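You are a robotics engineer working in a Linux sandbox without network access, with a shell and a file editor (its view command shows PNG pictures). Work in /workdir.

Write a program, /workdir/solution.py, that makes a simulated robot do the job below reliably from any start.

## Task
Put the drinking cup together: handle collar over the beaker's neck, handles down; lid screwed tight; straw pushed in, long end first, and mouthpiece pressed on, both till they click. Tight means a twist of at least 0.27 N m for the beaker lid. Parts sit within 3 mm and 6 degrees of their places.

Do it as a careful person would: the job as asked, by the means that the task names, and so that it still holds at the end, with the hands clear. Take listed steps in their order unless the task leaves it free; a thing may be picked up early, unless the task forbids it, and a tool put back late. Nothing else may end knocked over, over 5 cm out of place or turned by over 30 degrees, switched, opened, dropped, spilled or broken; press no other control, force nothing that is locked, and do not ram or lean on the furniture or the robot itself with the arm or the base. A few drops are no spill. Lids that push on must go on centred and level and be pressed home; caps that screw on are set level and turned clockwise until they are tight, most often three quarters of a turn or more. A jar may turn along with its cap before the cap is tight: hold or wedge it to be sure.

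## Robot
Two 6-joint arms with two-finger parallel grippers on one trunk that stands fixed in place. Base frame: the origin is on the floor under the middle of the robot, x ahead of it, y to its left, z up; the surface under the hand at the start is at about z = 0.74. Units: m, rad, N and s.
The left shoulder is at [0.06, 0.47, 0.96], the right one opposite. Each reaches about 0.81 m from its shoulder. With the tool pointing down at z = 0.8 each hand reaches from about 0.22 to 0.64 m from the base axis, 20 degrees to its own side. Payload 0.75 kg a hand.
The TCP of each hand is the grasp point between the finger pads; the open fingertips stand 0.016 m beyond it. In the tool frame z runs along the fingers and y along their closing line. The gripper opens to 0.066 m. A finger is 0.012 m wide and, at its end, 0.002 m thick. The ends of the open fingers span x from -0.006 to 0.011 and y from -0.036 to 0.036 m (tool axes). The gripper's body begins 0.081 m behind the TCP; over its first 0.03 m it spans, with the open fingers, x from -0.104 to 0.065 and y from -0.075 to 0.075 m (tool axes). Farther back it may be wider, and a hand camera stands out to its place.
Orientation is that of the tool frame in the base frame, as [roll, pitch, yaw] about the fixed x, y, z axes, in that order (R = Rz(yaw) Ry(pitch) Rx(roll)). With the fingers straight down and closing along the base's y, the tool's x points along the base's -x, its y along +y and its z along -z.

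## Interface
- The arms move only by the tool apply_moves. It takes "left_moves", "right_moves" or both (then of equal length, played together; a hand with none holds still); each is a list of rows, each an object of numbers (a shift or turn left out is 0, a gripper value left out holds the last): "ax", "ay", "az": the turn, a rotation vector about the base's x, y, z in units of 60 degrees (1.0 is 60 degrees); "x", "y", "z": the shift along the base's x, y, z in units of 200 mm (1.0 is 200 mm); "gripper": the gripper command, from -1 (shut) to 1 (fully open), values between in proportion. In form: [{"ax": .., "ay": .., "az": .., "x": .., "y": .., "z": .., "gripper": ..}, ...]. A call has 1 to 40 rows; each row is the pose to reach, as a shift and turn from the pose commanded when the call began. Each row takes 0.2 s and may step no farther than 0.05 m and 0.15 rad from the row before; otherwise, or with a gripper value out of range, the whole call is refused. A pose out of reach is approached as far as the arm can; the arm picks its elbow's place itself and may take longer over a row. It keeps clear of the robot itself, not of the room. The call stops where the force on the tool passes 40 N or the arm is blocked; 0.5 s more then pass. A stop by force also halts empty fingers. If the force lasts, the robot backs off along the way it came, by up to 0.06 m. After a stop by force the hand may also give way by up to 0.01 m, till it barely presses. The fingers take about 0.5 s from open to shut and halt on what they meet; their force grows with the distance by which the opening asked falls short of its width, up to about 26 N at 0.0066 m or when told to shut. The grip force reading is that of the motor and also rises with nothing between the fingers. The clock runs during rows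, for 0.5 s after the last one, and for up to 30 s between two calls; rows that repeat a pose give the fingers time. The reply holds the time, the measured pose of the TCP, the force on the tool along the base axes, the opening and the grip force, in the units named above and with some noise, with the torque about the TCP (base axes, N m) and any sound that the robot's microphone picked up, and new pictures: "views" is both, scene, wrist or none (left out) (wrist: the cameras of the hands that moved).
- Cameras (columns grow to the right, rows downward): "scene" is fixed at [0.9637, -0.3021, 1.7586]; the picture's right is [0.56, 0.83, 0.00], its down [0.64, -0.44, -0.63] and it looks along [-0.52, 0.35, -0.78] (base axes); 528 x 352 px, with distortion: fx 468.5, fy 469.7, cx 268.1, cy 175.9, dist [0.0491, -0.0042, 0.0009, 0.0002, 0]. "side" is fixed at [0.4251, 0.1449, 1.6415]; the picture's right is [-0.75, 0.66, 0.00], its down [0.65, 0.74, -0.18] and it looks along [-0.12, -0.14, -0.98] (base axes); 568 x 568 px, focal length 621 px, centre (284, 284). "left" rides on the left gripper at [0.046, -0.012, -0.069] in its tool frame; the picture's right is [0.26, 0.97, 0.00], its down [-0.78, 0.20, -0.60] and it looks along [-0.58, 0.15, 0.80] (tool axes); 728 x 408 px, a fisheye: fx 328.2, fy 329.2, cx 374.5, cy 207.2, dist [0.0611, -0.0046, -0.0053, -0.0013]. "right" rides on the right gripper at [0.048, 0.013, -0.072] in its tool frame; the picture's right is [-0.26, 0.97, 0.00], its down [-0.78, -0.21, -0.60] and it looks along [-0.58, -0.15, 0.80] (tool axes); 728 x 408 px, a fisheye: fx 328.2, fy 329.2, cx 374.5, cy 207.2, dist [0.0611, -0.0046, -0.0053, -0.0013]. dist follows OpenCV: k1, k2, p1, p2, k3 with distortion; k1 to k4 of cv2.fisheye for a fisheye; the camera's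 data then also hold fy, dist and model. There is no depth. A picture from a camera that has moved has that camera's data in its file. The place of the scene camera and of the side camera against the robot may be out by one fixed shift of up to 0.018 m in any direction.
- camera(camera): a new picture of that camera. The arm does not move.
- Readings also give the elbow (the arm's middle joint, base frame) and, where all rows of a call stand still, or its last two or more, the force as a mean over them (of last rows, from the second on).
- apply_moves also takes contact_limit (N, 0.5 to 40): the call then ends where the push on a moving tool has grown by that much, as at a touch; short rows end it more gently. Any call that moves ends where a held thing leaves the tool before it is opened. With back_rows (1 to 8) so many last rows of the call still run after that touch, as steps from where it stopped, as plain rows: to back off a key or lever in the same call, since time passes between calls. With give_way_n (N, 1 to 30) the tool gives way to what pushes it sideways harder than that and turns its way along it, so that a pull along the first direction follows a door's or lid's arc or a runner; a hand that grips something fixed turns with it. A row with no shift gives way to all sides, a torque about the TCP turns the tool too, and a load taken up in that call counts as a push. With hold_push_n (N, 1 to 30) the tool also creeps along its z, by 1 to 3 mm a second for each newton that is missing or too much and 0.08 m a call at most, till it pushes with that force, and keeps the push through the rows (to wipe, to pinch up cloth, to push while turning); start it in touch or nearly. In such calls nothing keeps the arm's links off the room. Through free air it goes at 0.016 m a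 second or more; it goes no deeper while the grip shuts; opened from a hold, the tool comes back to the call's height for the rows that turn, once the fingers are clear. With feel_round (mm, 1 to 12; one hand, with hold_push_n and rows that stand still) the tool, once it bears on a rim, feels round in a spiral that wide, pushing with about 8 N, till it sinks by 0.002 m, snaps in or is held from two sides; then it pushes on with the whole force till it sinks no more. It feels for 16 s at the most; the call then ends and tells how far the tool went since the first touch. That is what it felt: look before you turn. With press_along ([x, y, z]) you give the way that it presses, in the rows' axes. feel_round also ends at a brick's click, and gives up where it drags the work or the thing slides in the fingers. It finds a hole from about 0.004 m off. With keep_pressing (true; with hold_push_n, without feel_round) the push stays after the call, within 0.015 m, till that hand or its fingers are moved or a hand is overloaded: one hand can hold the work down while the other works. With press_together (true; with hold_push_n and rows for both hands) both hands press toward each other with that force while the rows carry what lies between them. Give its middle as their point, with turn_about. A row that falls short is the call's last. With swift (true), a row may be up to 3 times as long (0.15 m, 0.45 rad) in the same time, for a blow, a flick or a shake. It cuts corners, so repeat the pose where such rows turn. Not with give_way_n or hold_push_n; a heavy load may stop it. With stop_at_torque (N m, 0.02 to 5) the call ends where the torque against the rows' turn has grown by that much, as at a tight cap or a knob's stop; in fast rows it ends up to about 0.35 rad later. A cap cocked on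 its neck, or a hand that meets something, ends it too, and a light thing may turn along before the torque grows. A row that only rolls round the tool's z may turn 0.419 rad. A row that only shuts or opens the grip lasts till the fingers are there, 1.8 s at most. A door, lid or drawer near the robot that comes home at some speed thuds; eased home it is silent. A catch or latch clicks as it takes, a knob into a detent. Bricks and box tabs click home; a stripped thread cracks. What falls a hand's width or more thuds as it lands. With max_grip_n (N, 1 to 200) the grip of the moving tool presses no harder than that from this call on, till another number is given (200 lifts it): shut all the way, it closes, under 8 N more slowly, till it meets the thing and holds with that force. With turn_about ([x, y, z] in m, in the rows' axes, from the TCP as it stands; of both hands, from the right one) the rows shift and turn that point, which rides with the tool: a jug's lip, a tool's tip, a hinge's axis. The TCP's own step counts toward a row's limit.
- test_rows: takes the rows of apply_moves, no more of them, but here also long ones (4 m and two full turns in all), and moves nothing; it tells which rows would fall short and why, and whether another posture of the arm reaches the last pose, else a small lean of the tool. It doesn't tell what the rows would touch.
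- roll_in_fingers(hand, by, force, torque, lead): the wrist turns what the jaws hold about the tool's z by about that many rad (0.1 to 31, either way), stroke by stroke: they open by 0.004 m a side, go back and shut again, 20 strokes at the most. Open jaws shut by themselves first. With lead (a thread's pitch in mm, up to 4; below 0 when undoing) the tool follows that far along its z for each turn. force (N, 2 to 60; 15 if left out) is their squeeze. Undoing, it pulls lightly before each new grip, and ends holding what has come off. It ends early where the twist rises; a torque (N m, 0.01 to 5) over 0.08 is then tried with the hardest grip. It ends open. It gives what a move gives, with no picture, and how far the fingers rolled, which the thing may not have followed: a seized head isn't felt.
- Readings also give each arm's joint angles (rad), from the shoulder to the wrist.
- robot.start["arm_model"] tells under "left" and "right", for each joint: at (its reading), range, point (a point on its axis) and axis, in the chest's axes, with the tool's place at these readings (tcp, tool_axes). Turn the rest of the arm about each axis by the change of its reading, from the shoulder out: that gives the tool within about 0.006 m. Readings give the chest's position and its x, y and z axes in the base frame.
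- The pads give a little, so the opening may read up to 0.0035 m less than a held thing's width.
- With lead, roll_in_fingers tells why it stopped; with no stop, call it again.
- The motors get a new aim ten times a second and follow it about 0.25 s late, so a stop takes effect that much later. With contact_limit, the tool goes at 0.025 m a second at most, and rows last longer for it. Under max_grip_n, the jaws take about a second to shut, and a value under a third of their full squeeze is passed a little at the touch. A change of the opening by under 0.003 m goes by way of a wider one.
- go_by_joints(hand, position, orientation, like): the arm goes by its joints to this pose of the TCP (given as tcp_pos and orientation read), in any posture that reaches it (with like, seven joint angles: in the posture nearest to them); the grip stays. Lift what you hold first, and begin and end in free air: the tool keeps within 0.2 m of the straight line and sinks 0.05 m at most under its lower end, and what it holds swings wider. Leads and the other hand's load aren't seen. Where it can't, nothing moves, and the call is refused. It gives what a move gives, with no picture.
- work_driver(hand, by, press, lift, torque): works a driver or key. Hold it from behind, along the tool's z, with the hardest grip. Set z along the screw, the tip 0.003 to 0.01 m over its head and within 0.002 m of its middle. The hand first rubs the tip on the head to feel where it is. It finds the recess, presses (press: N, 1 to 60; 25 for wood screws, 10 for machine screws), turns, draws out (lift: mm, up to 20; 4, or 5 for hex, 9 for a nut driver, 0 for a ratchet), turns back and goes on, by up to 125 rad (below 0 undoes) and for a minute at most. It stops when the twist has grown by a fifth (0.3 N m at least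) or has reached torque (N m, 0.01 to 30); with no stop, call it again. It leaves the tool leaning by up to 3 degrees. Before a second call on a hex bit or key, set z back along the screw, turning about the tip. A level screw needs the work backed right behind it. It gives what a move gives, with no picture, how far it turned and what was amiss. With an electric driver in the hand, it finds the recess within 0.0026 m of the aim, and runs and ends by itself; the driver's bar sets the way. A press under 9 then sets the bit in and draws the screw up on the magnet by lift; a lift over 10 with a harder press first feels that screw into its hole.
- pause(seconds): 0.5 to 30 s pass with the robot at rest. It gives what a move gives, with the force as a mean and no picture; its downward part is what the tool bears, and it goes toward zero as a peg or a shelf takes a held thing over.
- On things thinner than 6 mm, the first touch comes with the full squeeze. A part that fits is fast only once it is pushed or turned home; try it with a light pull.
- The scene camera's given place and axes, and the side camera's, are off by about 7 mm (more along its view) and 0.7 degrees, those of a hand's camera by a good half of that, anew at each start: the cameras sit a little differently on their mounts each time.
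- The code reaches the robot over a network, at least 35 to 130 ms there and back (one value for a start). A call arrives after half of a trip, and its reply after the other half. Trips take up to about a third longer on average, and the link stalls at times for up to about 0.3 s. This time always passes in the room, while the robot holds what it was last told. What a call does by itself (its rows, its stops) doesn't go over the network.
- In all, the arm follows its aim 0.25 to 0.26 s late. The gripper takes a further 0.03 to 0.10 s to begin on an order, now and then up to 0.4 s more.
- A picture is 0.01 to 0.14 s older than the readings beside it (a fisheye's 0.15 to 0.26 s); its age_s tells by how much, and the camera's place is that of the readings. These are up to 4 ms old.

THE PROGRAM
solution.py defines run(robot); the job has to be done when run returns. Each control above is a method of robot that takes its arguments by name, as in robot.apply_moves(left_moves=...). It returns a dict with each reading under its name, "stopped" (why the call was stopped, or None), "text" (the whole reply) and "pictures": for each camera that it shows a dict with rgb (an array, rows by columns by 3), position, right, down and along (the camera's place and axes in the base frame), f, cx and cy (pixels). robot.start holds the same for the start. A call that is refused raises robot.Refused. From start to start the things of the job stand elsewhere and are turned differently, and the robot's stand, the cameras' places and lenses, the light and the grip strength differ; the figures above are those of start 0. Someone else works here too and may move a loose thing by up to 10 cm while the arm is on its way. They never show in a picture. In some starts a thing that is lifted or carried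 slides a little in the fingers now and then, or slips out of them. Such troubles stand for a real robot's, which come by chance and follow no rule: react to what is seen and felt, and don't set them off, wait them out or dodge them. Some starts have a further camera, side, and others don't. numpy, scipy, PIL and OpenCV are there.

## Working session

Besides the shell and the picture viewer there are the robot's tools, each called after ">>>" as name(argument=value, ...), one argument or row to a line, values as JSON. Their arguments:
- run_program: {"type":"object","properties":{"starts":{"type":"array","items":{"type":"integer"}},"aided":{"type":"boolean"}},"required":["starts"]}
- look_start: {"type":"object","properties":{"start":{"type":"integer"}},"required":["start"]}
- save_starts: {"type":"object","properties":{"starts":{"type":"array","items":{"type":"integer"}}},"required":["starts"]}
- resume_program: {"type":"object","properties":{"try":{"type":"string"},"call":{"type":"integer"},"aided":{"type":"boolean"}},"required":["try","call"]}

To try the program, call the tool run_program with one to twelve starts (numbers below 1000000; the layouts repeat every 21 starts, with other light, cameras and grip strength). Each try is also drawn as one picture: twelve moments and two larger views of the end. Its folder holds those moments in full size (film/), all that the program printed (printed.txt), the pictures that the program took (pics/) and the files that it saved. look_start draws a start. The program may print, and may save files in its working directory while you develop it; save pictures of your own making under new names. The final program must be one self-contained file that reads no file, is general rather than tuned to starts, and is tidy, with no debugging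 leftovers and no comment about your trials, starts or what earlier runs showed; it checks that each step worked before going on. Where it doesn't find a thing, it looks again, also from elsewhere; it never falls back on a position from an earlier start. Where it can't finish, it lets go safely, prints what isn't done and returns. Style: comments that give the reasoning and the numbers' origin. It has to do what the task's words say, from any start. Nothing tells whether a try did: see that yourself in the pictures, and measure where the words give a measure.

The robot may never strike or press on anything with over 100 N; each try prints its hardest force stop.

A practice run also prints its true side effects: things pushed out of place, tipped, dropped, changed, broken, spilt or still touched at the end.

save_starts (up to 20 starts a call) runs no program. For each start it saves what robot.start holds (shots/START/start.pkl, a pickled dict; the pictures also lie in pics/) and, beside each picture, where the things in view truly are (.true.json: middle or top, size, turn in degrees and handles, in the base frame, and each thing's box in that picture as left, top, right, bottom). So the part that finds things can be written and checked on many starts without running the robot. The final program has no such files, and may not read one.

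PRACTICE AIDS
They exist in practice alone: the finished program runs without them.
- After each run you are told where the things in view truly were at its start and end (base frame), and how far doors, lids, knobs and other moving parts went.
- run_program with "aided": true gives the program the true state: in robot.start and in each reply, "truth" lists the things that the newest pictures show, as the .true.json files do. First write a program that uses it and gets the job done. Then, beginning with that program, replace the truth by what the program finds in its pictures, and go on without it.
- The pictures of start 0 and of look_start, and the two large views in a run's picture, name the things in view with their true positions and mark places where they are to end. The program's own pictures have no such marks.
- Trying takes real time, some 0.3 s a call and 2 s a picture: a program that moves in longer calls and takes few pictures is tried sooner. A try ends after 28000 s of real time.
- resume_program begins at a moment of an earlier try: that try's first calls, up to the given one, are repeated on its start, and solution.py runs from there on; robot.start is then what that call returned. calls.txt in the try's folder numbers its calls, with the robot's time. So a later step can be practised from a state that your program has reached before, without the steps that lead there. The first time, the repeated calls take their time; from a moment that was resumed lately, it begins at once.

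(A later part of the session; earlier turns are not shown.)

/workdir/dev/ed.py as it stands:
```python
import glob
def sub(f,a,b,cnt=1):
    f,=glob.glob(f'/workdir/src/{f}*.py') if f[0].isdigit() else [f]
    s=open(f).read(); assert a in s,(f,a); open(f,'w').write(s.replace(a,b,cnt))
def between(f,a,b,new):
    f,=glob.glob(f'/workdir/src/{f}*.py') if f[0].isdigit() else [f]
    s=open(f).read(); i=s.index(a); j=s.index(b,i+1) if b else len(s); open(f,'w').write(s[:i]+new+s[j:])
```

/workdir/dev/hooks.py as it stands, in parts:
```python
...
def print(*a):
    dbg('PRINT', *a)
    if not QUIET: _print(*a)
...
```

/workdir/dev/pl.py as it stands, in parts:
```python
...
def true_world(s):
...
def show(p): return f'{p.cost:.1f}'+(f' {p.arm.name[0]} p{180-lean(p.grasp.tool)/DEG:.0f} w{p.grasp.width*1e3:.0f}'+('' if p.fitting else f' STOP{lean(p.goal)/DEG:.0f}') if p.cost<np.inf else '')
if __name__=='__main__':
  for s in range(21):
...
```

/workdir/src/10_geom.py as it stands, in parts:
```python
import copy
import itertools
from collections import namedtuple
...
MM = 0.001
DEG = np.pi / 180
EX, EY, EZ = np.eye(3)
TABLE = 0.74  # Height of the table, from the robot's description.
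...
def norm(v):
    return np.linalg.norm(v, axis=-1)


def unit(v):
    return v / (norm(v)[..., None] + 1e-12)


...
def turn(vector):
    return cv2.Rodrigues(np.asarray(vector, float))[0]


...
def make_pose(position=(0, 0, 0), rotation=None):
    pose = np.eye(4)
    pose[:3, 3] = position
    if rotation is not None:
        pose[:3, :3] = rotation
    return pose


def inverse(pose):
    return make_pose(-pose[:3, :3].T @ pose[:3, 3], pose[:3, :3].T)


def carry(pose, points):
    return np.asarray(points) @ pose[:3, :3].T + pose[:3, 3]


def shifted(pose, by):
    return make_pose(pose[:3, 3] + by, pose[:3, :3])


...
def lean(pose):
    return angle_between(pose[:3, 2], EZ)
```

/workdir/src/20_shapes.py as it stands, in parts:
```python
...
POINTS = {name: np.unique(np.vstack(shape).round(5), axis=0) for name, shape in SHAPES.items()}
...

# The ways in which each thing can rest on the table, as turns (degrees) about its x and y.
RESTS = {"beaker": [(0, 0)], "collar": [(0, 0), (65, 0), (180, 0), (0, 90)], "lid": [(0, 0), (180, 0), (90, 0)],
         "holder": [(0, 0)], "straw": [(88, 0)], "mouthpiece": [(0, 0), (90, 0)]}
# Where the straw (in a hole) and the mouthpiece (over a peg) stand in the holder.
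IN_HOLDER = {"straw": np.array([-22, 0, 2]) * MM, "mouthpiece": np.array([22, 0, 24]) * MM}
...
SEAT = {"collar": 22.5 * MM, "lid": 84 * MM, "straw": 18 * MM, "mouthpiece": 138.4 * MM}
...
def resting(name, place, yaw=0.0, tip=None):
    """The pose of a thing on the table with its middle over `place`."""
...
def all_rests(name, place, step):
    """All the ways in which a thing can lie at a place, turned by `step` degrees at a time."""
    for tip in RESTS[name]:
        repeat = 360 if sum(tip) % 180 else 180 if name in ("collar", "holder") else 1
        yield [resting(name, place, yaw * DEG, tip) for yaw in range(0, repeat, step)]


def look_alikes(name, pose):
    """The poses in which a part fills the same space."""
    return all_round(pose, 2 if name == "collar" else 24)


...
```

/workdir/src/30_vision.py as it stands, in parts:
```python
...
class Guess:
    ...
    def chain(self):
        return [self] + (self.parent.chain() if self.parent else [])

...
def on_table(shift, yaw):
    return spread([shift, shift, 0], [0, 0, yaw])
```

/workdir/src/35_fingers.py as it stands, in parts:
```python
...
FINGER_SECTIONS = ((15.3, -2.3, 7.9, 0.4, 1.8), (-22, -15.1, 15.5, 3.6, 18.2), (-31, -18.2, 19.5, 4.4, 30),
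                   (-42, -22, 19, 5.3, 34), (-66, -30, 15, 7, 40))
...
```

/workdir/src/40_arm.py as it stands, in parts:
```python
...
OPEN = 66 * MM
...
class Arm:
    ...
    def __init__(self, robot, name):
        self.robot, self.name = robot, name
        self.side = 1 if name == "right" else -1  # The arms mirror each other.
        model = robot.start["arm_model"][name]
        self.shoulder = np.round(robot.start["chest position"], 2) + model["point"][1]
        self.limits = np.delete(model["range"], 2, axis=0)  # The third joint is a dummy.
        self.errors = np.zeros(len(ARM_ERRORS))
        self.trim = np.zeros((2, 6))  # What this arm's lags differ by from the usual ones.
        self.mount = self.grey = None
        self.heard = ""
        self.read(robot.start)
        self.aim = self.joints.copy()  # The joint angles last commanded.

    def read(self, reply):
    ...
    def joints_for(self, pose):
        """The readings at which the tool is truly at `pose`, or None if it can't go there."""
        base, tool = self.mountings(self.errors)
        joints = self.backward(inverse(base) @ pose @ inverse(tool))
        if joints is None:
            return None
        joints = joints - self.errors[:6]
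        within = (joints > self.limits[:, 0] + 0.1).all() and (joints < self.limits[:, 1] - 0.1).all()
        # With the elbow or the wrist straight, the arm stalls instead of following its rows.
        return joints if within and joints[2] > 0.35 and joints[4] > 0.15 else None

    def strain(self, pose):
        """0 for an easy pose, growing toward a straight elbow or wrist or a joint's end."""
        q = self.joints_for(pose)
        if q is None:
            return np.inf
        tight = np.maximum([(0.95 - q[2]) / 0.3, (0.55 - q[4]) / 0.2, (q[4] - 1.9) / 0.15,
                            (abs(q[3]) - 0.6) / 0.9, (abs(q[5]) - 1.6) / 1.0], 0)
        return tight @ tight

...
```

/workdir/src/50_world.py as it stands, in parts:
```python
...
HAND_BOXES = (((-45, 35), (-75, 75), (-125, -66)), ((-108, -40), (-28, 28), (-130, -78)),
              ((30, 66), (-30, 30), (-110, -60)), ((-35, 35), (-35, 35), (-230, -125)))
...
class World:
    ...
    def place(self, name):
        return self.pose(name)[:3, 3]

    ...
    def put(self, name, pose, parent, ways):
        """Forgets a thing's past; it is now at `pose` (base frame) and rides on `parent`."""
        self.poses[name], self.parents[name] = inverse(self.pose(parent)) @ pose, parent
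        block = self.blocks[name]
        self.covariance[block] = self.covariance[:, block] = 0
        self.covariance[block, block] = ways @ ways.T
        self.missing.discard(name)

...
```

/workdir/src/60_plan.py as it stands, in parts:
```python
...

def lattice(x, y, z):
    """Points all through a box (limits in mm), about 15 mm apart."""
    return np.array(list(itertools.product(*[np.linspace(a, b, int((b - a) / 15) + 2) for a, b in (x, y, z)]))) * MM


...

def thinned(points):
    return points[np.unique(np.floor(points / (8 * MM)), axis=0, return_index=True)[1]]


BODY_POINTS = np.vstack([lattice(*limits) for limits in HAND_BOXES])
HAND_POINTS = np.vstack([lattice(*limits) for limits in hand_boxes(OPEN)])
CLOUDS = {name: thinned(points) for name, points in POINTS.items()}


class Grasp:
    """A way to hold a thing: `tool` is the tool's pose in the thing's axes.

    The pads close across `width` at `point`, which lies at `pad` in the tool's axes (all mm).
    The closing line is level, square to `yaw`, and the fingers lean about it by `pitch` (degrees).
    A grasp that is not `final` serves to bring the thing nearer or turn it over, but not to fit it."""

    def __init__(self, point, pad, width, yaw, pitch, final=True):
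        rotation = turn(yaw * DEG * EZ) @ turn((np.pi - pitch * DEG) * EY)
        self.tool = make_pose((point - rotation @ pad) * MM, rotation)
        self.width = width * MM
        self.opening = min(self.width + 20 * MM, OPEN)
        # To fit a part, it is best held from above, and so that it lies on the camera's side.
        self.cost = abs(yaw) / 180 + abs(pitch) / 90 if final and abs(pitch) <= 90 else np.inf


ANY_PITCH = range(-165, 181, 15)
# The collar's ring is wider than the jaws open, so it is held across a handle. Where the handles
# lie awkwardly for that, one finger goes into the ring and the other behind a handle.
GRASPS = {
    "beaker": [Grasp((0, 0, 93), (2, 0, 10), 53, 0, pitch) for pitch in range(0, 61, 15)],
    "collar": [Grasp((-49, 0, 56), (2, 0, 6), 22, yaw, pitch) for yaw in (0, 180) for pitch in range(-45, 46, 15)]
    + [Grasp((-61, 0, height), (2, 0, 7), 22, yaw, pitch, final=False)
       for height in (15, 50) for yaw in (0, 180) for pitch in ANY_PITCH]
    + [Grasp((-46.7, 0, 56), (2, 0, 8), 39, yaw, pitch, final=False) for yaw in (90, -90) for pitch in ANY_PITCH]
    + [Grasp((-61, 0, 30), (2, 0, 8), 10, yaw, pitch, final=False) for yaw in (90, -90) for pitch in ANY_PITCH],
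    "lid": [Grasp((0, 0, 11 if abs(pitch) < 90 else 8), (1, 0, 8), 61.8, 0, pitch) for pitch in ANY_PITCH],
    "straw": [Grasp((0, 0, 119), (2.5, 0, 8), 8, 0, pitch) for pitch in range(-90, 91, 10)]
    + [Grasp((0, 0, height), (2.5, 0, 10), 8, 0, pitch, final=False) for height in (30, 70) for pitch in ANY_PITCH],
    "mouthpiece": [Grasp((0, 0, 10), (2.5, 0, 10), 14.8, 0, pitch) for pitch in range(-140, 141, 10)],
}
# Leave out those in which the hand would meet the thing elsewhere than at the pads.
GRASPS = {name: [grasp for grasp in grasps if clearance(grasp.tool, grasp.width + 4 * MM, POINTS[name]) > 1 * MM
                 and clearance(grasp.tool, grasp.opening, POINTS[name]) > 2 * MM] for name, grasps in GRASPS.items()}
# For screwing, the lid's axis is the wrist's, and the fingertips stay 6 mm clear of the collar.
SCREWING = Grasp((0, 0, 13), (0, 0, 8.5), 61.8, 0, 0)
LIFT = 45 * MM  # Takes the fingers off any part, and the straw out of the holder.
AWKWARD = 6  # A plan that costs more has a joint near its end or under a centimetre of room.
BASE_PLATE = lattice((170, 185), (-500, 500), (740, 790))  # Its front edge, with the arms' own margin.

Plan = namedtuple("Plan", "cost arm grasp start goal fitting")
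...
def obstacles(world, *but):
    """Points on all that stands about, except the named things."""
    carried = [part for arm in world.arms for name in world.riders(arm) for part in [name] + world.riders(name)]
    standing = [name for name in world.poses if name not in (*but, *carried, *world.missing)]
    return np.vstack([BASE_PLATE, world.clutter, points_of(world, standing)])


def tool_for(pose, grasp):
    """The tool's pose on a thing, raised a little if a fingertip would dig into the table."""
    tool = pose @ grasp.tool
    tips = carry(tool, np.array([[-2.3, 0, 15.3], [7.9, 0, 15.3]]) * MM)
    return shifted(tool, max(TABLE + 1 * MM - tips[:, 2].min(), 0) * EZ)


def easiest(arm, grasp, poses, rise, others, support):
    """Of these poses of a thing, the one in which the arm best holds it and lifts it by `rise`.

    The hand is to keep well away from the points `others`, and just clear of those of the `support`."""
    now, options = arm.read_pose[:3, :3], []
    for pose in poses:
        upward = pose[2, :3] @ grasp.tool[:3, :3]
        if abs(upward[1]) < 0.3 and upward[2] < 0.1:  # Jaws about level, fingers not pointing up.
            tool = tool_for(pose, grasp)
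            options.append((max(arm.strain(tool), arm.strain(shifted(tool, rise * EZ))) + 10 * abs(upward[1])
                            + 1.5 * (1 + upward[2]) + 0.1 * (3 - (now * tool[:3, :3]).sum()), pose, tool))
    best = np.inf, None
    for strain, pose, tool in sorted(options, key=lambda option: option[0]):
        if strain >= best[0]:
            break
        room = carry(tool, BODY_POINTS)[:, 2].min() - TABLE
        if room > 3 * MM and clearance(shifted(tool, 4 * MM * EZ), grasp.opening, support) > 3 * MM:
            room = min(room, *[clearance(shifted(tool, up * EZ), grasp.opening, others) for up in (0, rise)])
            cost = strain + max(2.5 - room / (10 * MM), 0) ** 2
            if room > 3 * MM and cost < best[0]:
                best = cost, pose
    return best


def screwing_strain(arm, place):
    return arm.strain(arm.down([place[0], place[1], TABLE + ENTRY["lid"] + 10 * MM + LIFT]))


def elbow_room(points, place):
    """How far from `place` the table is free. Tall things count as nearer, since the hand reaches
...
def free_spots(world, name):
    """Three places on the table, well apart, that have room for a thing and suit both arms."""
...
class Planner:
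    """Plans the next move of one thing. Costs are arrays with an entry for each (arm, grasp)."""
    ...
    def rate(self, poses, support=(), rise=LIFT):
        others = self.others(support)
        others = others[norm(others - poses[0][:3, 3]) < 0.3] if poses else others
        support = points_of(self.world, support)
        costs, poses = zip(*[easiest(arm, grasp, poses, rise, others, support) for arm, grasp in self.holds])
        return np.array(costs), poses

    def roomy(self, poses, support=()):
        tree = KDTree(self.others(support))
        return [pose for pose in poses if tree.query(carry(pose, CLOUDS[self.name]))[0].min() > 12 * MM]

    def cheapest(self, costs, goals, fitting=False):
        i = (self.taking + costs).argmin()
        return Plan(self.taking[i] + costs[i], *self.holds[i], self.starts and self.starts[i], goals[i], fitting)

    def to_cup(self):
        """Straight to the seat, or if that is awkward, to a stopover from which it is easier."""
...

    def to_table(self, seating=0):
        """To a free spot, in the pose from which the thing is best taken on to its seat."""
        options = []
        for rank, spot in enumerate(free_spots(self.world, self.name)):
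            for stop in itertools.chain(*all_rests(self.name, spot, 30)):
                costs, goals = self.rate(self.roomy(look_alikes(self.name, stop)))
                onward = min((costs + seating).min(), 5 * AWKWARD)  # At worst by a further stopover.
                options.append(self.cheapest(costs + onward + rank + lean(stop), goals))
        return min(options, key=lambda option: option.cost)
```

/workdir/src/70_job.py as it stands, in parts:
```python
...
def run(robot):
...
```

```bash
cd /workdir && cp -r src /workdir/dev/src_016 && export OMP_NUM_THREADS=1 && python3 - <<'E'
exec(open('/workdir/dev/ed.py').read())
sub('20','"straw": [(88, 0)]','"straw": [(88, 0), (0, 0)]')
sub('20','# The ways in which each thing can rest on the table, as turns (degrees) about its x and y.','# The ways in which each thing can rest on the table, the likeliest first, as turns (degrees) about its x and y.')
sub('40','''        within = (joints > self.limits[:, 0] + 0.1).all() and (joints < self.limits[:, 1] - 0.1).all()
        # With the elbow or the wrist straight, the arm stalls instead of following its rows.
        return joints if within and joints[2] > 0.35 and joints[4] > 0.15 else None''','''        within = (joints > self.limits[:, 0] + 0.05).all() and (joints < self.limits[:, 1] - 0.05).all()
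        # With the elbow or the wrist straight, the arm stalls instead of following its rows;
        # turned backward, it meets the trunk.
        return joints if within and joints[2] > 0.35 and joints[4] > 0.15 and abs(joints[0]) < 1.6 else None''')
sub('40','''np.maximum([(0.95 - q[2]) / 0.3, (0.55 - q[4]) / 0.2, (q[4] - 1.9) / 0.15,''','''np.maximum([(q[1] - 1.05) / 0.1, (0.95 - q[2]) / 0.3, (0.55 - q[4]) / 0.2, (q[4] - 1.9) / 0.15,''')
between('60','def lattice','def thinned','''def lattice(x, y, z, step=15):
    """Points all through a box, about `step` apart (all mm)."""
    return np.array(list(itertools.product(*[np.linspace(a, b, int((b - a) / step) + 2) for a, b in (x, y, z)]))) * MM


@functools.lru_cache
def hand_boxes(gap, stroke=0.0):
    """The hand as boxes (tool axes, mm), with the room that its fingers need to close from `gap` by `stroke`."""
    sections = np.array(FINGER_SECTIONS[::-1])
    cuts = np.array([np.interp([-66, -42, -22, -8, 4, 15.3], sections[:, 0], column) for column in sections.T]).T
    apart = np.array([gap - stroke, gap]) / MM / 2
    return np.array(list(HAND_BOXES) + [(back[1:3], np.sort(side * ([front[3], back[4]] + apart)), (back[0], front[0]))
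                                        for back, front in zip(cuts, cuts[1:]) for side in (1, -1)])


def clearance(pose, gap, points, stroke=0.0):
    """The least distance from a hand at `pose` to these points."""
    boxes = hand_boxes(gap, stroke) * MM
    local = carry(inverse(pose), points)[:, None]
    return norm(np.maximum(np.maximum(boxes[..., 0] - local, local - boxes[..., 1]), 0)).min(initial=1)


''')
sub('10','import itertools','import functools\nimport itertools')
sub('60','''CLOUDS = {name: thinned(points) for name, points in POINTS.items()}
''','''CLOUDS = {name: thinned(points) for name, points in POINTS.items()}
CLOUDS["holder"] = np.vstack([CLOUDS["holder"], thinned(lattice((-38, 38), (-30, 30), (23.5, 23.5), 8)),
                              IN_HOLDER["mouthpiece"] + 10 * MM * EZ])  # Its top and its peg.
''')
between('60','class Grasp:','# For screwing','''class Grasp:
    """A way to hold a thing: `tool` is the tool's pose in the thing's axes.

    The pads close across `width` at `point`, which lies at `pad` in the tool's axes (all mm).
    The closing line is level, square to `yaw`, and the fingers lean about it by `pitch` (degrees).
    A grasp that is not `final` serves to bring the thing nearer or turn it over, but not to fit it."""

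    def __init__(self, point, pad, width, yaw, pitch, final=True):
        rotation = turn(yaw * DEG * EZ) @ turn((np.pi - pitch * DEG) * EY)
        self.tool = make_pose((point - rotation @ pad) * MM, rotation)
        self.width = width * MM
        self.opening = min(self.width + 20 * MM, OPEN)
        self.final = final and abs(pitch) <= 90
        # To fit a part, it is best held from above, and so that it lies on the camera's side.
        self.cost = abs(yaw) / 180 + abs(pitch) / 90 if self.final else np.inf

    def way_out(self, tool):
        """The direction in which the open fingers come off the thing: upward past it, or else straight back."""
        return unit(EZ - tool[2, 1] * tool[:3, 1]) if self.final else -tool[:3, 2]

    def room(self, tool, points):
        """How far these points stay from the hand till its pads are 2 mm off the thing."""
        return clearance(tool, self.opening, points, self.opening - self.width - 4 * MM)


ANY_PITCH = range(-165, 181, 15)
GRASPS = {
    "beaker": [Grasp((0, 0, 93), (2, 0, 10), 53, 0, pitch) for pitch in range(0, 61, 15)],
    "collar": [
        # The ring is wider than the jaws open, so the collar is held across a handle ...
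        *[Grasp((-49, 0, 56), (2, 0, 6), 22, yaw, pitch) for yaw in (0, 180) for pitch in range(-45, 46, 15)],
        *[Grasp((-61, 0, height), (2, 0, 7), 22, yaw, pitch, final=False)
          for height in (15, 50) for yaw in (0, 180) for pitch in ANY_PITCH],
        # ... or, to turn it about the handles' line, with one finger in the ring or inside a handle ...
        *[Grasp(point, (2, 0, 8), width, yaw, pitch, final=False)
          for point, width in (((-45.7, 0, 56), 41), ((-61, 0, 30), 10)) for yaw in (90, -90) for pitch in ANY_PITCH],
        # ... or, at full reach, where the hand can't choose its heading, across a handle's corners.
        *[Grasp((-61, 0, height), (2, 0, 6), width, side * yaw, pitch, final=False)
          for yaw, width, height in ((15, 23, 42), (30, 22, 40), (45, 20, 35), (65, 16, 28), (90, 10, 24))
          for side in (1, -1) for pitch in (45, 52, 60)]],
    "lid": [Grasp((0, 0, 11 if abs(pitch) < 90 else 8), (1, 0, 8), 61.8, 0, pitch) for pitch in ANY_PITCH],
    "straw": [*[Grasp((0, 0, 119), (2.5, 0, 8), 8, 0, pitch) for pitch in range(-90, 91, 10)],
              *[Grasp((0, 0, height), (2.5, 0, 10), 8, 0, pitch, final=False)
                for height in (30, 70) for pitch in ANY_PITCH]],
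    "mouthpiece": [Grasp((0, 0, 10), (2.5, 0, 10), 14.8, 0, pitch) for pitch in range(-140, 141, 10)],
}
# Leave out those in which the hand would meet the thing elsewhere than at the pads.
GRASPS = {name: [grasp for grasp in grasps if grasp.room(grasp.tool, POINTS[name]) > 0.5 * MM]
          for name, grasps in GRASPS.items()}
''')
between('60','def easiest','def screwing_strain','''def easiest(arm, grasp, poses, rise, others, support):
    """Of these poses of a thing, the one in which the arm best holds it and lifts it by `rise`.

    The hand is to keep well away from the points `others`, and just clear of those of the `support`."""
    now, options = arm.read_pose[:3, :3], []
    for pose in poses:
        upward = pose[2, :3] @ grasp.tool[:3, :3]
        if abs(upward[1]) < 0.6 and upward[2] < 0.1:  # Jaws roughly level, fingers not pointing up.
            tool = tool_for(pose, grasp)
            # What has failed before is likely to fail again.
            failures = sum(abs(tool - other).max() < 0.3 and norm((tool - other)[:3, 3]) < 15 * MM
                           for other in arm.failed_grasps)
            options.append((max(arm.strain(tool), arm.strain(shifted(tool, rise * EZ))) + 10 * abs(upward[1])
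                            + 1.5 * (1 + upward[2]) + 0.1 * (3 - (now * tool[:3, :3]).sum()) + 2 * failures, pose, tool))
    best = np.inf, None
    for strain, pose, tool in sorted(options, key=lambda option: option[0]):
        if strain >= best[0]:
            break
        before = shifted(tool, LIFT * grasp.way_out(tool))
        room = carry(tool, BODY_POINTS)[:, 2].min() - TABLE
        if room > 3 * MM and arm.strain(before) < np.inf and grasp.room(shifted(tool, 4 * MM * EZ), support) > 3 * MM:
            room = min(room, *[grasp.room(there, others) for there in (before, tool, shifted(tool, rise * EZ))])
            cost = strain + max(2.5 - room / (10 * MM), 0) ** 2
            if room > 3 * MM and cost < best[0]:
                best = cost, pose
    return best


''')
between('60','def tool_for','def easiest','''def tool_for(pose, grasp):
    """The tool's pose on a thing, raised a little if a fingertip would dig into the table."""
    tool = pose @ grasp.tool
    lowest = carry(tool, np.array([[-2.3, 0, 15.3], [7.9, 0, 15.3]]) * MM)[:, 2].min() - abs(tool[2, 1]) * grasp.opening / 2
    return shifted(tool, max(TABLE + 1 * MM - lowest, 0) * EZ)


''')
between('60','    def to_table',None,'''    def to_table(self, seating=0):
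        """To a free spot, in the pose from which the thing is best taken on to its seat."""
        stops = [(rank + lean(stop), *self.rate(self.roomy(look_alikes(self.name, stop))))
                 for rank, spot in enumerate(free_spots(self.world, self.name))
                 for stop in itertools.chain(*all_rests(self.name, spot, 30))]
        costs = np.array([stop[1] for stop in stops])
        ahead = seating
        for _ in range(3):  # Turning a thing right over takes several stopovers.
            onward = (costs + ahead).min(1) + [stop[0] for stop in stops]
            ahead = np.minimum(seating, (costs + onward[:, None]).min(0) + AWKWARD)
        return min((self.cheapest(costs + rest, goals) for (_, costs, goals), rest in zip(stops, onward)),
                   key=lambda option: option.cost)


''')
sub('40','''        self.heard = ""
        self.read(robot.start)''','''        self.heard = ""
        self.failed_grasps = []
        self.read(robot.start)''')
E
cat > /tmp/d2.py <<'E'
exec(open('/workdir/dev/pl.py').read().split("if __name__")[0])
from collections import defaultdict
print({k:len(v) for k,v in GRASPS.items()})
D=defaultdict(list)
for g in GRASPS['collar']: D[round(g.width*1e3),g.final,round(np.degrees(np.arctan2(-g.tool[0,1],g.tool[1,1])))].append(round(np.degrees(np.arctan2(-g.tool[2,0],-g.tool[2,2]))))
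for k,v in D.items(): print(k,v)
w,w.clutter=true_world(6); sh=w.arms['left'].shoulder
for b in (-31,):
  for r in (.70,.72,.74,.76,.78,.80):
    o=''
    for yaw in range(0,180,15):
        w.put('collar',resting('collar',sh+r*turn(b*DEG*EZ)@EX,(b+yaw)*DEG),None,on_table(0,0))
        o+=f'{Planner(w,"collar").taking.min():6.1f}'
    print(r,o)
E
python3 /tmp/d2.py
```

```text
{'beaker': 5, 'collar': 132, 'lid': 24, 'straw': 62, 'mouthpiece': 29}
(22, True, 0) [-15, 0, 15, 30, 45]
(22, True, 180) [-45, -30, -15, 0, 15, 30]
(22, False, 0) [-165, -150, -135, 0, 15, 30, 45, 60, 75, 90, 105, 120, 135, 150, 165, -180, -165, -150, -30, -15, 0, 15, 30, 45, 60, 75, 90, 105, 120, 135, 150, 165, -180]
(22, False, 180) [-165, -150, -135, -120, -105, -90, -75, -60, -45, -30, -15, 0, 15, 150, 165, -180, -165, -150, -135, -120, -105, -90, -75, -60, -45, -30, -15, 0, 15, 30, 165, -180]
(41, False, 90) [-165, -150, -15, 0, 15, 30, 165, -180]
(41, False, -90) [-165, -150, -15, 0, 15, 30, 165, -180]
(10, False, 90) [-165, -150, -135, -120, -105, -90, 105, 120, 135, 150, 165, -180]
(10, False, -90) [-165, -150, -135, -120, -105, -90, 105, 120, 135, 150, 165, -180]
(23, False, 15) [45, 52, 60]
(23, False, -15) [45, 52, 60]
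(22, False, 30) [52, 60]
(22, False, -30) [52, 60]
(20, False, 45) [52, 60]
(20, False, -45) [52, 60]
(16, False, 65) [60]
(16, False, -65) [60]
0.7    0.3   0.2   0.2   0.9   1.6   1.7   7.4   1.7   1.5   8.8   0.6   0.3
0.72    0.3   0.2   0.6   0.6   1.8   8.2   inf   inf   inf   8.4   3.1   0.5
0.74    0.6   0.6   0.7   1.7   1.7   8.6   inf   inf   inf   7.8   3.6   1.0
0.76    0.8   0.7   0.9   1.8   inf   inf   inf   inf   inf   7.8   2.2   0.8
0.78    1.3   1.8   2.6   inf   inf   inf   inf   inf   inf   inf   3.0   1.8
0.8    inf   inf   inf   inf   inf   inf   inf   inf   inf   inf   inf   inf
```

```bash
cd /workdir && export OMP_NUM_THREADS=1 && python3 - <<'E'
exec(open('/workdir/dev/ed.py').read())
between('60','    The pads close across','        self.tool = ','''    The pads close across `width` at `point`, which lies at `pad` in the tool's axes (all mm).
    The fingers lean by `pitch` toward `yaw` (degrees); with no `roll` about them, they close level.
    A grasp that is not `final` serves to bring the thing nearer or turn it over, but not to fit it."""

    def __init__(self, point, pad, width, yaw, pitch, roll=0, final=True):
        rotation = turn(yaw * DEG * EZ) @ turn((np.pi - pitch * DEG) * EY) @ turn(roll * DEG * EZ)
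''')
between('60','        # ... or, to turn it about','    "lid": [Grasp','''        # ... also over its corners, since at full reach the hand can't choose its heading ...
        *[Grasp((-61, 0, 41), (2, 0, 6), 22, yaw, pitch, final=False) for yaw in (-20, 20) for pitch in (45, 52, 60)],
        # ... or with one finger in the ring and one behind a handle, or over the corners of the ring's wall.
        *[Grasp((-45.7, 0, 56), (2, 0, 8), 41, yaw, pitch, final=False) for yaw in (90, -90) for pitch in ANY_PITCH],
        *[Grasp(turn(yaw * DEG * EZ) @ (-30.7, 0, 55.5), (2.5, 0, 7), 13, yaw, pitch, roll, final=False)
          for yaw in (50, 70, 90, 110, 130) for pitch in (50, 60, 120, 130) for roll in (90, -90)]],
''')
between('60','def tool_for','def easiest','''def tool_for(pose, grasp):
    """The tool's pose on a thing, raised a little if a fingertip would dig into the table."""
    tool = pose @ grasp.tool
    tips = carry(tool, np.array([[-2.3, 0, 15.3], [7.9, 0, 15.3]]) * MM)[:, 2] - abs(tool[2, 1]) * grasp.opening / 2
    return shifted(tool, max(TABLE + 1 * MM - tips.min(), 0) * EZ)


''')
sub('60','''        if abs(upward[1]) < 0.6 and upward[2] < 0.1:  # Jaws roughly level, fingers not pointing up.''','''        slant = max(abs(upward[1]) - abs(grasp.tool[2, 1]), 0)
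        if slant < 0.6 and upward[2] < 0.1:  # Jaws roughly as level as meant, fingers not pointing up.''')
sub('60','+ 10 * abs(upward[1])\n','+ 8 * slant + 2 * abs(upward[1])\n')
E
python3 /tmp/d2.py
```

```text
{'beaker': 5, 'collar': 138, 'lid': 24, 'straw': 62, 'mouthpiece': 29}
(22, True, 0) [-15, 0, 15, 30, 45]
(22, True, 180) [-45, -30, -15, 0, 15, 30]
(22, False, 0) [-165, -150, -135, 0, 15, 30, 45, 60, 75, 90, 105, 120, 135, 150, 165, -180, -165, -150, -30, -15, 0, 15, 30, 45, 60, 75, 90, 105, 120, 135, 150, 165, -180]
(22, False, 180) [-165, -150, -135, -120, -105, -90, -75, -60, -45, -30, -15, 0, 15, 150, 165, -180, -165, -150, -135, -120, -105, -90, -75, -60, -45, -30, -15, 0, 15, 30, 165, -180]
(22, False, -20) [45, 52, 60]
(22, False, 20) [45, 52, 60]
(41, False, 90) [-165, -150, -15, 0, 15, 30, 165, -180]
(41, False, -90) [-165, -150, -15, 0, 15, 30, 165, -180]
(13, False, -40) [0, 0, 180, 180]
(13, False, 140) [0, 0, 180, 180]
(13, False, -20) [0, 0, 180, 180]
(13, False, 160) [0, 0, 180, 180]
(13, False, 0) [0, 0, 180, 180]
(13, False, 180) [0, 0, 180, 180]
(13, False, 20) [0, 0, 180, 180]
(13, False, -160) [0, 0, 180, 180]
(13, False, 40) [0, 0, 180, 180]
(13, False, -140) [0, 0, 180, 180]
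0.7    0.3   0.2   0.2   0.9   1.5   1.7   2.7   1.7   1.5   2.7   0.6   0.3
0.72    0.3   0.2   0.6   0.6   4.8   2.5   2.8   3.3   2.5   2.5   2.8   0.5
0.74    0.6   0.8   0.7   1.1   3.9   3.1   2.6   3.0   3.9   3.1   2.6   1.0
0.76    0.6   0.7   1.0   3.8   3.5   3.6   4.0   3.8   3.5   4.0   1.4   0.8
0.78    1.3   1.8   2.7   inf   inf   inf   inf   inf   inf   inf   3.0   1.8
0.8    inf   inf   inf   inf   inf   inf   inf   inf   inf   inf   inf   inf
```

```bash
cd /workdir && export OMP_NUM_THREADS=1 && cat > dev/pl2.py <<'E'
exec(open('/workdir/dev/pl.py').read().split("if __name__")[0])
rng=np.random.default_rng(int(sys.argv[1]))
for name,tip in [('collar',(65,0))]*4+[('collar',(180,0))]*2+[('collar',(0,90))]*2+[('collar','far')]*3+[('lid',(180,0)),('lid',(90,0))]+[('straw',(88,0))]*3+[('mouthpiece',(90,0))]*3+[('beaker',(92,0))]*2:
    s=rng.integers(21); w,w.clutter=true_world(s)
    if s in (8,11,18,20): w.put('beaker',resting('beaker',free_spots(w,'beaker')[0]),None,on_table(0,0))
    for n in SEAT:
        if n==name or name=='beaker': break
        w.put(n,Planner(w,n).to_cup().goal,'beaker',on_table(0,0))
    while True:
        if tip=='far': pose=resting(name,w.arms['left'].shoulder+rng.uniform(.72,.77)*turn(rng.uniform(-40,-20)*DEG*EZ)@EX,rng.uniform(0,7))
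        else: pose=resting(name,w.place('beaker')+(w.place(name)-w.place('beaker'))*rng.uniform()+rng.normal(0,.05,3),rng.uniform(0,7),tip)
        if KDTree(obstacles(w,name)).query(carry(pose,CLOUDS[name]))[0].min()>.012: break
    w.put(name,pose,None,on_table(0,0)); o=f'{s} {name} {tip}'; t0=time.time()
    for k in range(5):
        P=Planner(w,name); p=P.to_table() if name=='beaker' else P.to_cup(); o+=' | '+show(p)
        if p.cost==np.inf: o+=f' taking {P.taking.min():.1f}'
        if p.fitting or p.cost==np.inf or name=='beaker': break
        w.put(name,p.goal,None,on_table(0,0))
    print(o,f'{time.time()-t0:.0f}s',flush=True)
E
python3 dev/pl2.py 0 > /tmp/o0 & python3 dev/pl.py > /tmp/o1; wait; cat /tmp/o0 /tmp/o1
```

```text
17 collar (65, 0) | 4.9 l p50 w13 STOP0 | 0.0 l p0 w22 21s
13 collar (65, 0) | 2.0 l p30 w41 STOP0 | 0.1 r p0 w22 38s
14 collar (65, 0) | 7.6 l p60 w13 STOP0 | 0.0 l p0 w22 35s
8 collar (65, 0) | 8.4 l p60 w13 STOP0 | 0.0 l p0 w22 36s
16 collar (180, 0) | 13.4 l p130 w13 STOP90 | 2.9 r p45 w22 35s
18 collar (180, 0) | inf taking inf 33s
17 collar (0, 90) | 4.4 l p120 w22 STOP90 | 2.1 r p45 w22 30s
15 collar (0, 90) | 3.9 l p120 w22 STOP90 | 1.7 r p45 w22 32s
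14 collar far | 5.3 l p52 w22 STOP0 | 0.2 l p0 w22 31s
20 collar far | 8.6 l p50 w13 STOP0 | 0.0 l p0 w22 29s
7 collar far | 8.0 l p50 w13 STOP0 | 0.0 l p0 w22 29s
18 lid (180, 0) | 10.3 l p150 w62 STOP90 | 3.8 l p75 w62 9s
3 lid (90, 0) | 7.6 r p90 w62 STOP90 | 2.1 l p60 w62 7s
19 straw (88, 0) | 12.3 r p70 w8 19s
19 straw (88, 0) | 6.8 l p70 w8 STOP0 | 0.4 l p20 w8 21s
3 straw (88, 0) | 2.8 l p60 w8 1s
7 mouthpiece (90, 0) | 5.8 r p50 w15 0s
6 mouthpiece (90, 0) | 7.7 l p70 w15 8s
10 mouthpiece (90, 0) | 2.8 r p70 w15 0s
3 beaker (92, 0) | 2.0 l p60 w53 STOP0 0s
10 beaker (92, 0) | 2.3 l p60 w53 STOP0 0s
 0 st0.0 room137 | col 0.0 l p0 w22 | lid 0.2 l p0 w62 | str 0.8 r p30 w8 | mou 1.0 r p20 w15 2.7s
 1 st0.1 room87 | col 0.5 l p15 w22 | lid 0.4 l p15 w62 | str 0.3 r p10 w8 | mou 0.2 r p10 w15 3.2s
 2 st0.0 room91 | col 0.9 l p30 w22 | lid 0.6 l p15 w62 | str 0.2 l p10 w8 | mou 0.4 l p20 w15 2.9s
 3 st0.0 room90 | col 0.6 l p15 w22 | lid 0.3 l p15 w62 | str 0.0 l p0 w8 | mou 0.2 l p10 w15 3.2s
 4 st0.0 room136 | col 1.3 l p30 w22 | lid 0.3 l p15 w62 | str 1.3 r p40 w8 | mou 1.2 r p30 w15 2.9s
 5 st0.0 room108 | col 1.8 r p30 w22 | lid 1.0 l p15 w62 | str 0.0 r p0 w8 | mou 0.0 r p0 w15 3.2s
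 6 st0.0 room80 | col 1.9 l p30 w22 | lid 0.0 l p0 w62 | str 0.2 l p10 w8 | mou 0.4 l p20 w15 4.0s
 7 st0.0 room96 | col 3.6 l p15 w22 | lid 0.4 l p15 w62 | str 0.3 l p10 w8 | mou 0.2 l p10 w15 6.6s
 8 st3.5 room93 | col 0.4 l p15 w22 | lid 0.4 l p15 w62 | str 0.8 l p30 w8 | mou 0.9 r p30 w15 4.1s
 9 st0.0 room78 | col 0.8 l p30 w22 | lid 0.0 l p0 w62 | str 0.3 l p10 w8 | mou 0.2 l p10 w15 4.4s
10 st0.0 room91 | col 0.0 l p0 w22 | lid 0.1 l p0 w62 | str 0.4 r p20 w8 | mou 0.2 r p10 w15 5.0s
11 st2.5 room166 | col 1.0 l p30 w22 | lid 0.3 l p15 w62 | str 0.5 l p20 w8 | mou 0.5 l p20 w15 4.1s
12 st0.1 room107 | col 0.7 l p30 w41 STOP0 | lid 0.4 l p0 w62 | str 0.7 r p20 w8 | mou 0.8 r p20 w15 36.0s
13 st0.0 room95 | col 0.3 l p15 w22 | lid 1.0 l p30 w62 | str 0.9 l p30 w8 | mou 0.8 l p30 w15 5.2s
14 st0.3 room123 | col 0.5 l p15 w22 | lid 0.3 l p15 w62 | str 0.8 l p30 w8 | mou 0.8 r p20 w15 4.6s
15 st0.0 room111 | col 2.2 l p45 w22 | lid 0.0 l p0 w62 | str 0.4 r p20 w8 | mou 0.3 r p10 w15 4.6s
16 st0.0 room88 | col 0.4 l p15 w22 | lid 0.3 l p15 w62 | str 0.4 r p20 w8 | mou 0.3 r p10 w15 4.2s
17 st0.0 room108 | col 0.4 l p15 w22 | lid 0.0 l p0 w62 | str 0.0 l p0 w8 | mou 0.0 l p0 w15 5.6s
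18 st2.2 room71 | col 3.8 l p15 w22 | lid 0.9 l p30 w62 | str 0.5 r p20 w8 | mou 0.6 r p10 w15 3.5s
19 st0.0 room63 | col 1.2 l p0 w22 | lid 0.5 l p15 w62 | str 0.3 r p10 w8 | mou 0.2 r p10 w15 4.9s
20 stinf room111 | col 2.1 l p45 w22 | lid 0.5 l p15 w62 | str 0.6 l p20 w8 | mou 0.5 l p20 w15 6.1s
```

```bash
cd /workdir && export OMP_NUM_THREADS=1 && cat > /tmp/d3.py <<'E'
exec(open('/workdir/dev/pl.py').read().split("if __name__")[0])
import cProfile,pstats
w,w.clutter=true_world(12)
cProfile.run('p=Planner(w,"collar").to_cup()','/tmp/prof'); print(show(p))
pstats.Stats('/tmp/prof').sort_stats('cumtime').print_stats(16)
E
python3 /tmp/d3.py | cut -c1-130 | tail -24
```

```text
         7132027 function calls (7130276 primitive calls) in 29.715 seconds

   Ordered by: cumulative time
   List reduced from 126 to 16 due to restriction <16>

   ncalls  tottime  percall  cumtime  percall filename:lineno(function)
        1    0.000    0.000   29.715   29.715 {built-in method builtins.exec}
        1    0.000    0.000   29.715   29.715 <string>:1(<module>)
        1    0.000    0.000   29.574   29.574 <string>:1372(to_cup)
      110    0.050    0.000   29.470    0.268 <string>:1357(rate)
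    30360    0.659    0.000   29.398    0.001 <string>:1284(easiest)
        1    0.002    0.002   28.027   28.027 <string>:1382(to_table)
    35371    0.034    0.000   19.939    0.001 <string>:1229(room)
    35371   10.222    0.000   19.905    0.001 <string>:1191(clearance)
   105571    0.124    0.000    9.280    0.000 <string>:23(norm)
   299253    8.069    0.000    8.069    0.000 {method 'reduce' of 'numpy.ufunc' objects}
    67393    0.231    0.000    7.362    0.000 <string>:742(strain)
    67393    0.570    0.000    7.117    0.000 <string>:730(joints_for)
    67393    1.145    0.000    2.834    0.000 <string>:697(backward)
    67393    0.277    0.000    2.471    0.000 <string>:711(mountings)
   527880    0.673    0.000    1.889    0.000 <string>:56(make_pose)
```

```bash
cd /workdir && export OMP_NUM_THREADS=1 && python3 - <<'E'
exec(open('/workdir/dev/ed.py').read())
between('60','    boxes = hand_boxes(gap, stroke) * MM','def thinned','''    low, high = hand_boxes(gap, stroke).T[..., None].astype(np.float32) * MM
    local = np.ascontiguousarray(carry(inverse(pose), points).T, np.float32)[:, None]
    outside = np.maximum(abs(local - (low + high) / 2) - (high - low) / 2, 0)
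    return np.sqrt((outside * outside).sum(0).min(initial=1))


''')
between('60','    def to_table',None,'''    def to_table(self, seating=0):
        """To a free spot, in the pose from which the thing is best taken on to its seat."""
        stops = []
        for rest in zip(*[all_rests(self.name, spot, 30) for spot in free_spots(self.world, self.name)]):
            stops += [(rank + lean(stop), *self.rate(self.roomy(look_alikes(self.name, stop))))
                      for rank, turns in enumerate(rest) for stop in turns]
            fees, costs, goals = zip(*stops)
            costs, ahead = np.array(costs), seating
            for _ in range(3):  # Turning a thing right over takes several stopovers.
                onward = (costs + ahead).min(1) + fees
                ahead = np.minimum(seating, (costs + onward[:, None]).min(0) + AWKWARD)
            best = min(map(self.cheapest, costs + onward[:, None], goals), key=lambda option: option.cost)
            if best.cost < 1.5 * AWKWARD:
                break
        return best


''')
E
python3 /tmp/d3.py | cut -c1-130 | tail -22 | head -14;python3 dev/pl2.py 0 > /tmp/o0 & python3 dev/pl2.py 1 > /tmp/o1; wait; cat /tmp/o0 /tmp/o1
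```

```text
   Ordered by: cumulative time
   List reduced from 127 to 16 due to restriction <16>

   ncalls  tottime  percall  cumtime  percall filename:lineno(function)
        1    0.000    0.000    2.853    2.853 {built-in method builtins.exec}
        1    0.000    0.000    2.853    2.853 <string>:1(<module>)
        1    0.000    0.000    2.791    2.791 <string>:1373(to_cup)
       20    0.006    0.000    2.762    0.138 <string>:1358(rate)
     5520    0.117    0.000    2.753    0.000 <string>:1285(easiest)
        1    0.000    0.000    1.941    1.941 <string>:1383(to_table)
    23020    0.053    0.000    1.678    0.000 <string>:742(strain)
    23020    0.126    0.000    1.623    0.000 <string>:730(joints_for)
    10271    0.006    0.000    0.689    0.000 <string>:1230(room)
    10271    0.409    0.000    0.683    0.000 <string>:1191(clearance)
17 collar (65, 0) | 4.9 l p50 w13 STOP0 | 0.0 l p0 w22 3s
13 collar (65, 0) | 2.0 l p30 w41 STOP0 | 0.1 r p0 w22 4s
14 collar (65, 0) | 7.6 l p60 w13 STOP0 | 0.0 l p0 w22 3s
8 collar (65, 0) | 8.4 l p60 w13 STOP0 | 0.0 l p0 w22 4s
16 collar (180, 0) | 13.4 l p130 w13 STOP90 | 2.9 r p45 w22 10s
18 collar (180, 0) | inf taking inf 8s
17 collar (0, 90) | 6.4 r p50 w13 STOP0 | 0.8 l p15 w22 3s
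15 collar (0, 90) | 3.9 l p120 w22 STOP90 | 1.7 r p45 w22 9s
14 collar far | 5.3 l p52 w22 STOP0 | 0.2 l p0 w22 3s
20 collar far | 8.6 l p50 w13 STOP0 | 0.0 l p0 w22 4s
7 collar far | 8.0 l p50 w13 STOP0 | 0.0 l p0 w22 4s
18 lid (180, 0) | 10.3 l p150 w62 STOP90 | 3.8 l p75 w62 4s
3 lid (90, 0) | 7.6 r p90 w62 STOP90 | 2.1 l p60 w62 3s
19 straw (88, 0) | 12.3 r p70 w8 6s
19 straw (88, 0) | 6.8 l p70 w8 STOP0 | 0.4 l p20 w8 7s
3 straw (88, 0) | 2.8 l p60 w8 0s
7 mouthpiece (90, 0) | 5.8 r p50 w15 0s
6 mouthpiece (90, 0) | 7.7 l p70 w15 3s
10 mouthpiece (90, 0) | 2.8 r p70 w15 0s
3 beaker (92, 0) | 2.0 l p60 w53 STOP0 0s
10 beaker (92, 0) | 2.3 l p60 w53 STOP0 0s
9 collar (65, 0) | 4.8 l p50 w13 STOP0 | 0.0 l p0 w22 3s
10 collar (65, 0) | 3.5 l p50 w13 STOP0 | 0.1 l p0 w22 4s
17 collar (65, 0) | 3.4 l p30 w41 STOP0 | 0.2 l p0 w22 4s
11 collar (65, 0) | 3.6 l p50 w13 STOP0 | 0.1 l p0 w22 4s
9 collar (180, 0) | 5.7 l p135 w22 STOP90 | 2.2 r p45 w22 9s
16 collar (180, 0) | 14.8 l p165 w41 STOP180 | 4.9 l p135 w22 STOP90 | 1.6 l p30 w22 17s
11 collar (0, 90) | 4.5 l p30 w22 1s
17 collar (0, 90) | 3.7 l p90 w22 STOP90 | 2.1 l p45 w22 9s
20 collar far | 1.5 l p30 w22 1s
5 collar far | 7.7 l p50 w13 STOP0 | 0.1 r p0 w22 4s
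7 collar far | 2.9 l p45 w22 STOP0 | 0.2 l p0 w22 4s
18 lid (180, 0) | 9.1 l p135 w62 STOP90 | 3.6 l p75 w62 3s
15 lid (90, 0) | 5.0 l p75 w62 0s
3 straw (88, 0) | 2.9 r p60 w8 0s
12 straw (88, 0) | 9.4 r p105 w8 STOP88 | 2.7 l p70 w8 7s
10 straw (88, 0) | 6.2 r p60 w8 5s
15 mouthpiece (90, 0) | 10.6 r p110 w15 STOP90 | 2.9 l p70 w15 3s
13 mouthpiece (90, 0) | inf taking inf 2s
14 mouthpiece (90, 0) | inf taking inf 3s
16 beaker (92, 0) | 2.0 l p60 w53 STOP0 0s
20 beaker (92, 0) | 2.5 r p60 w53 STOP0 0s
```

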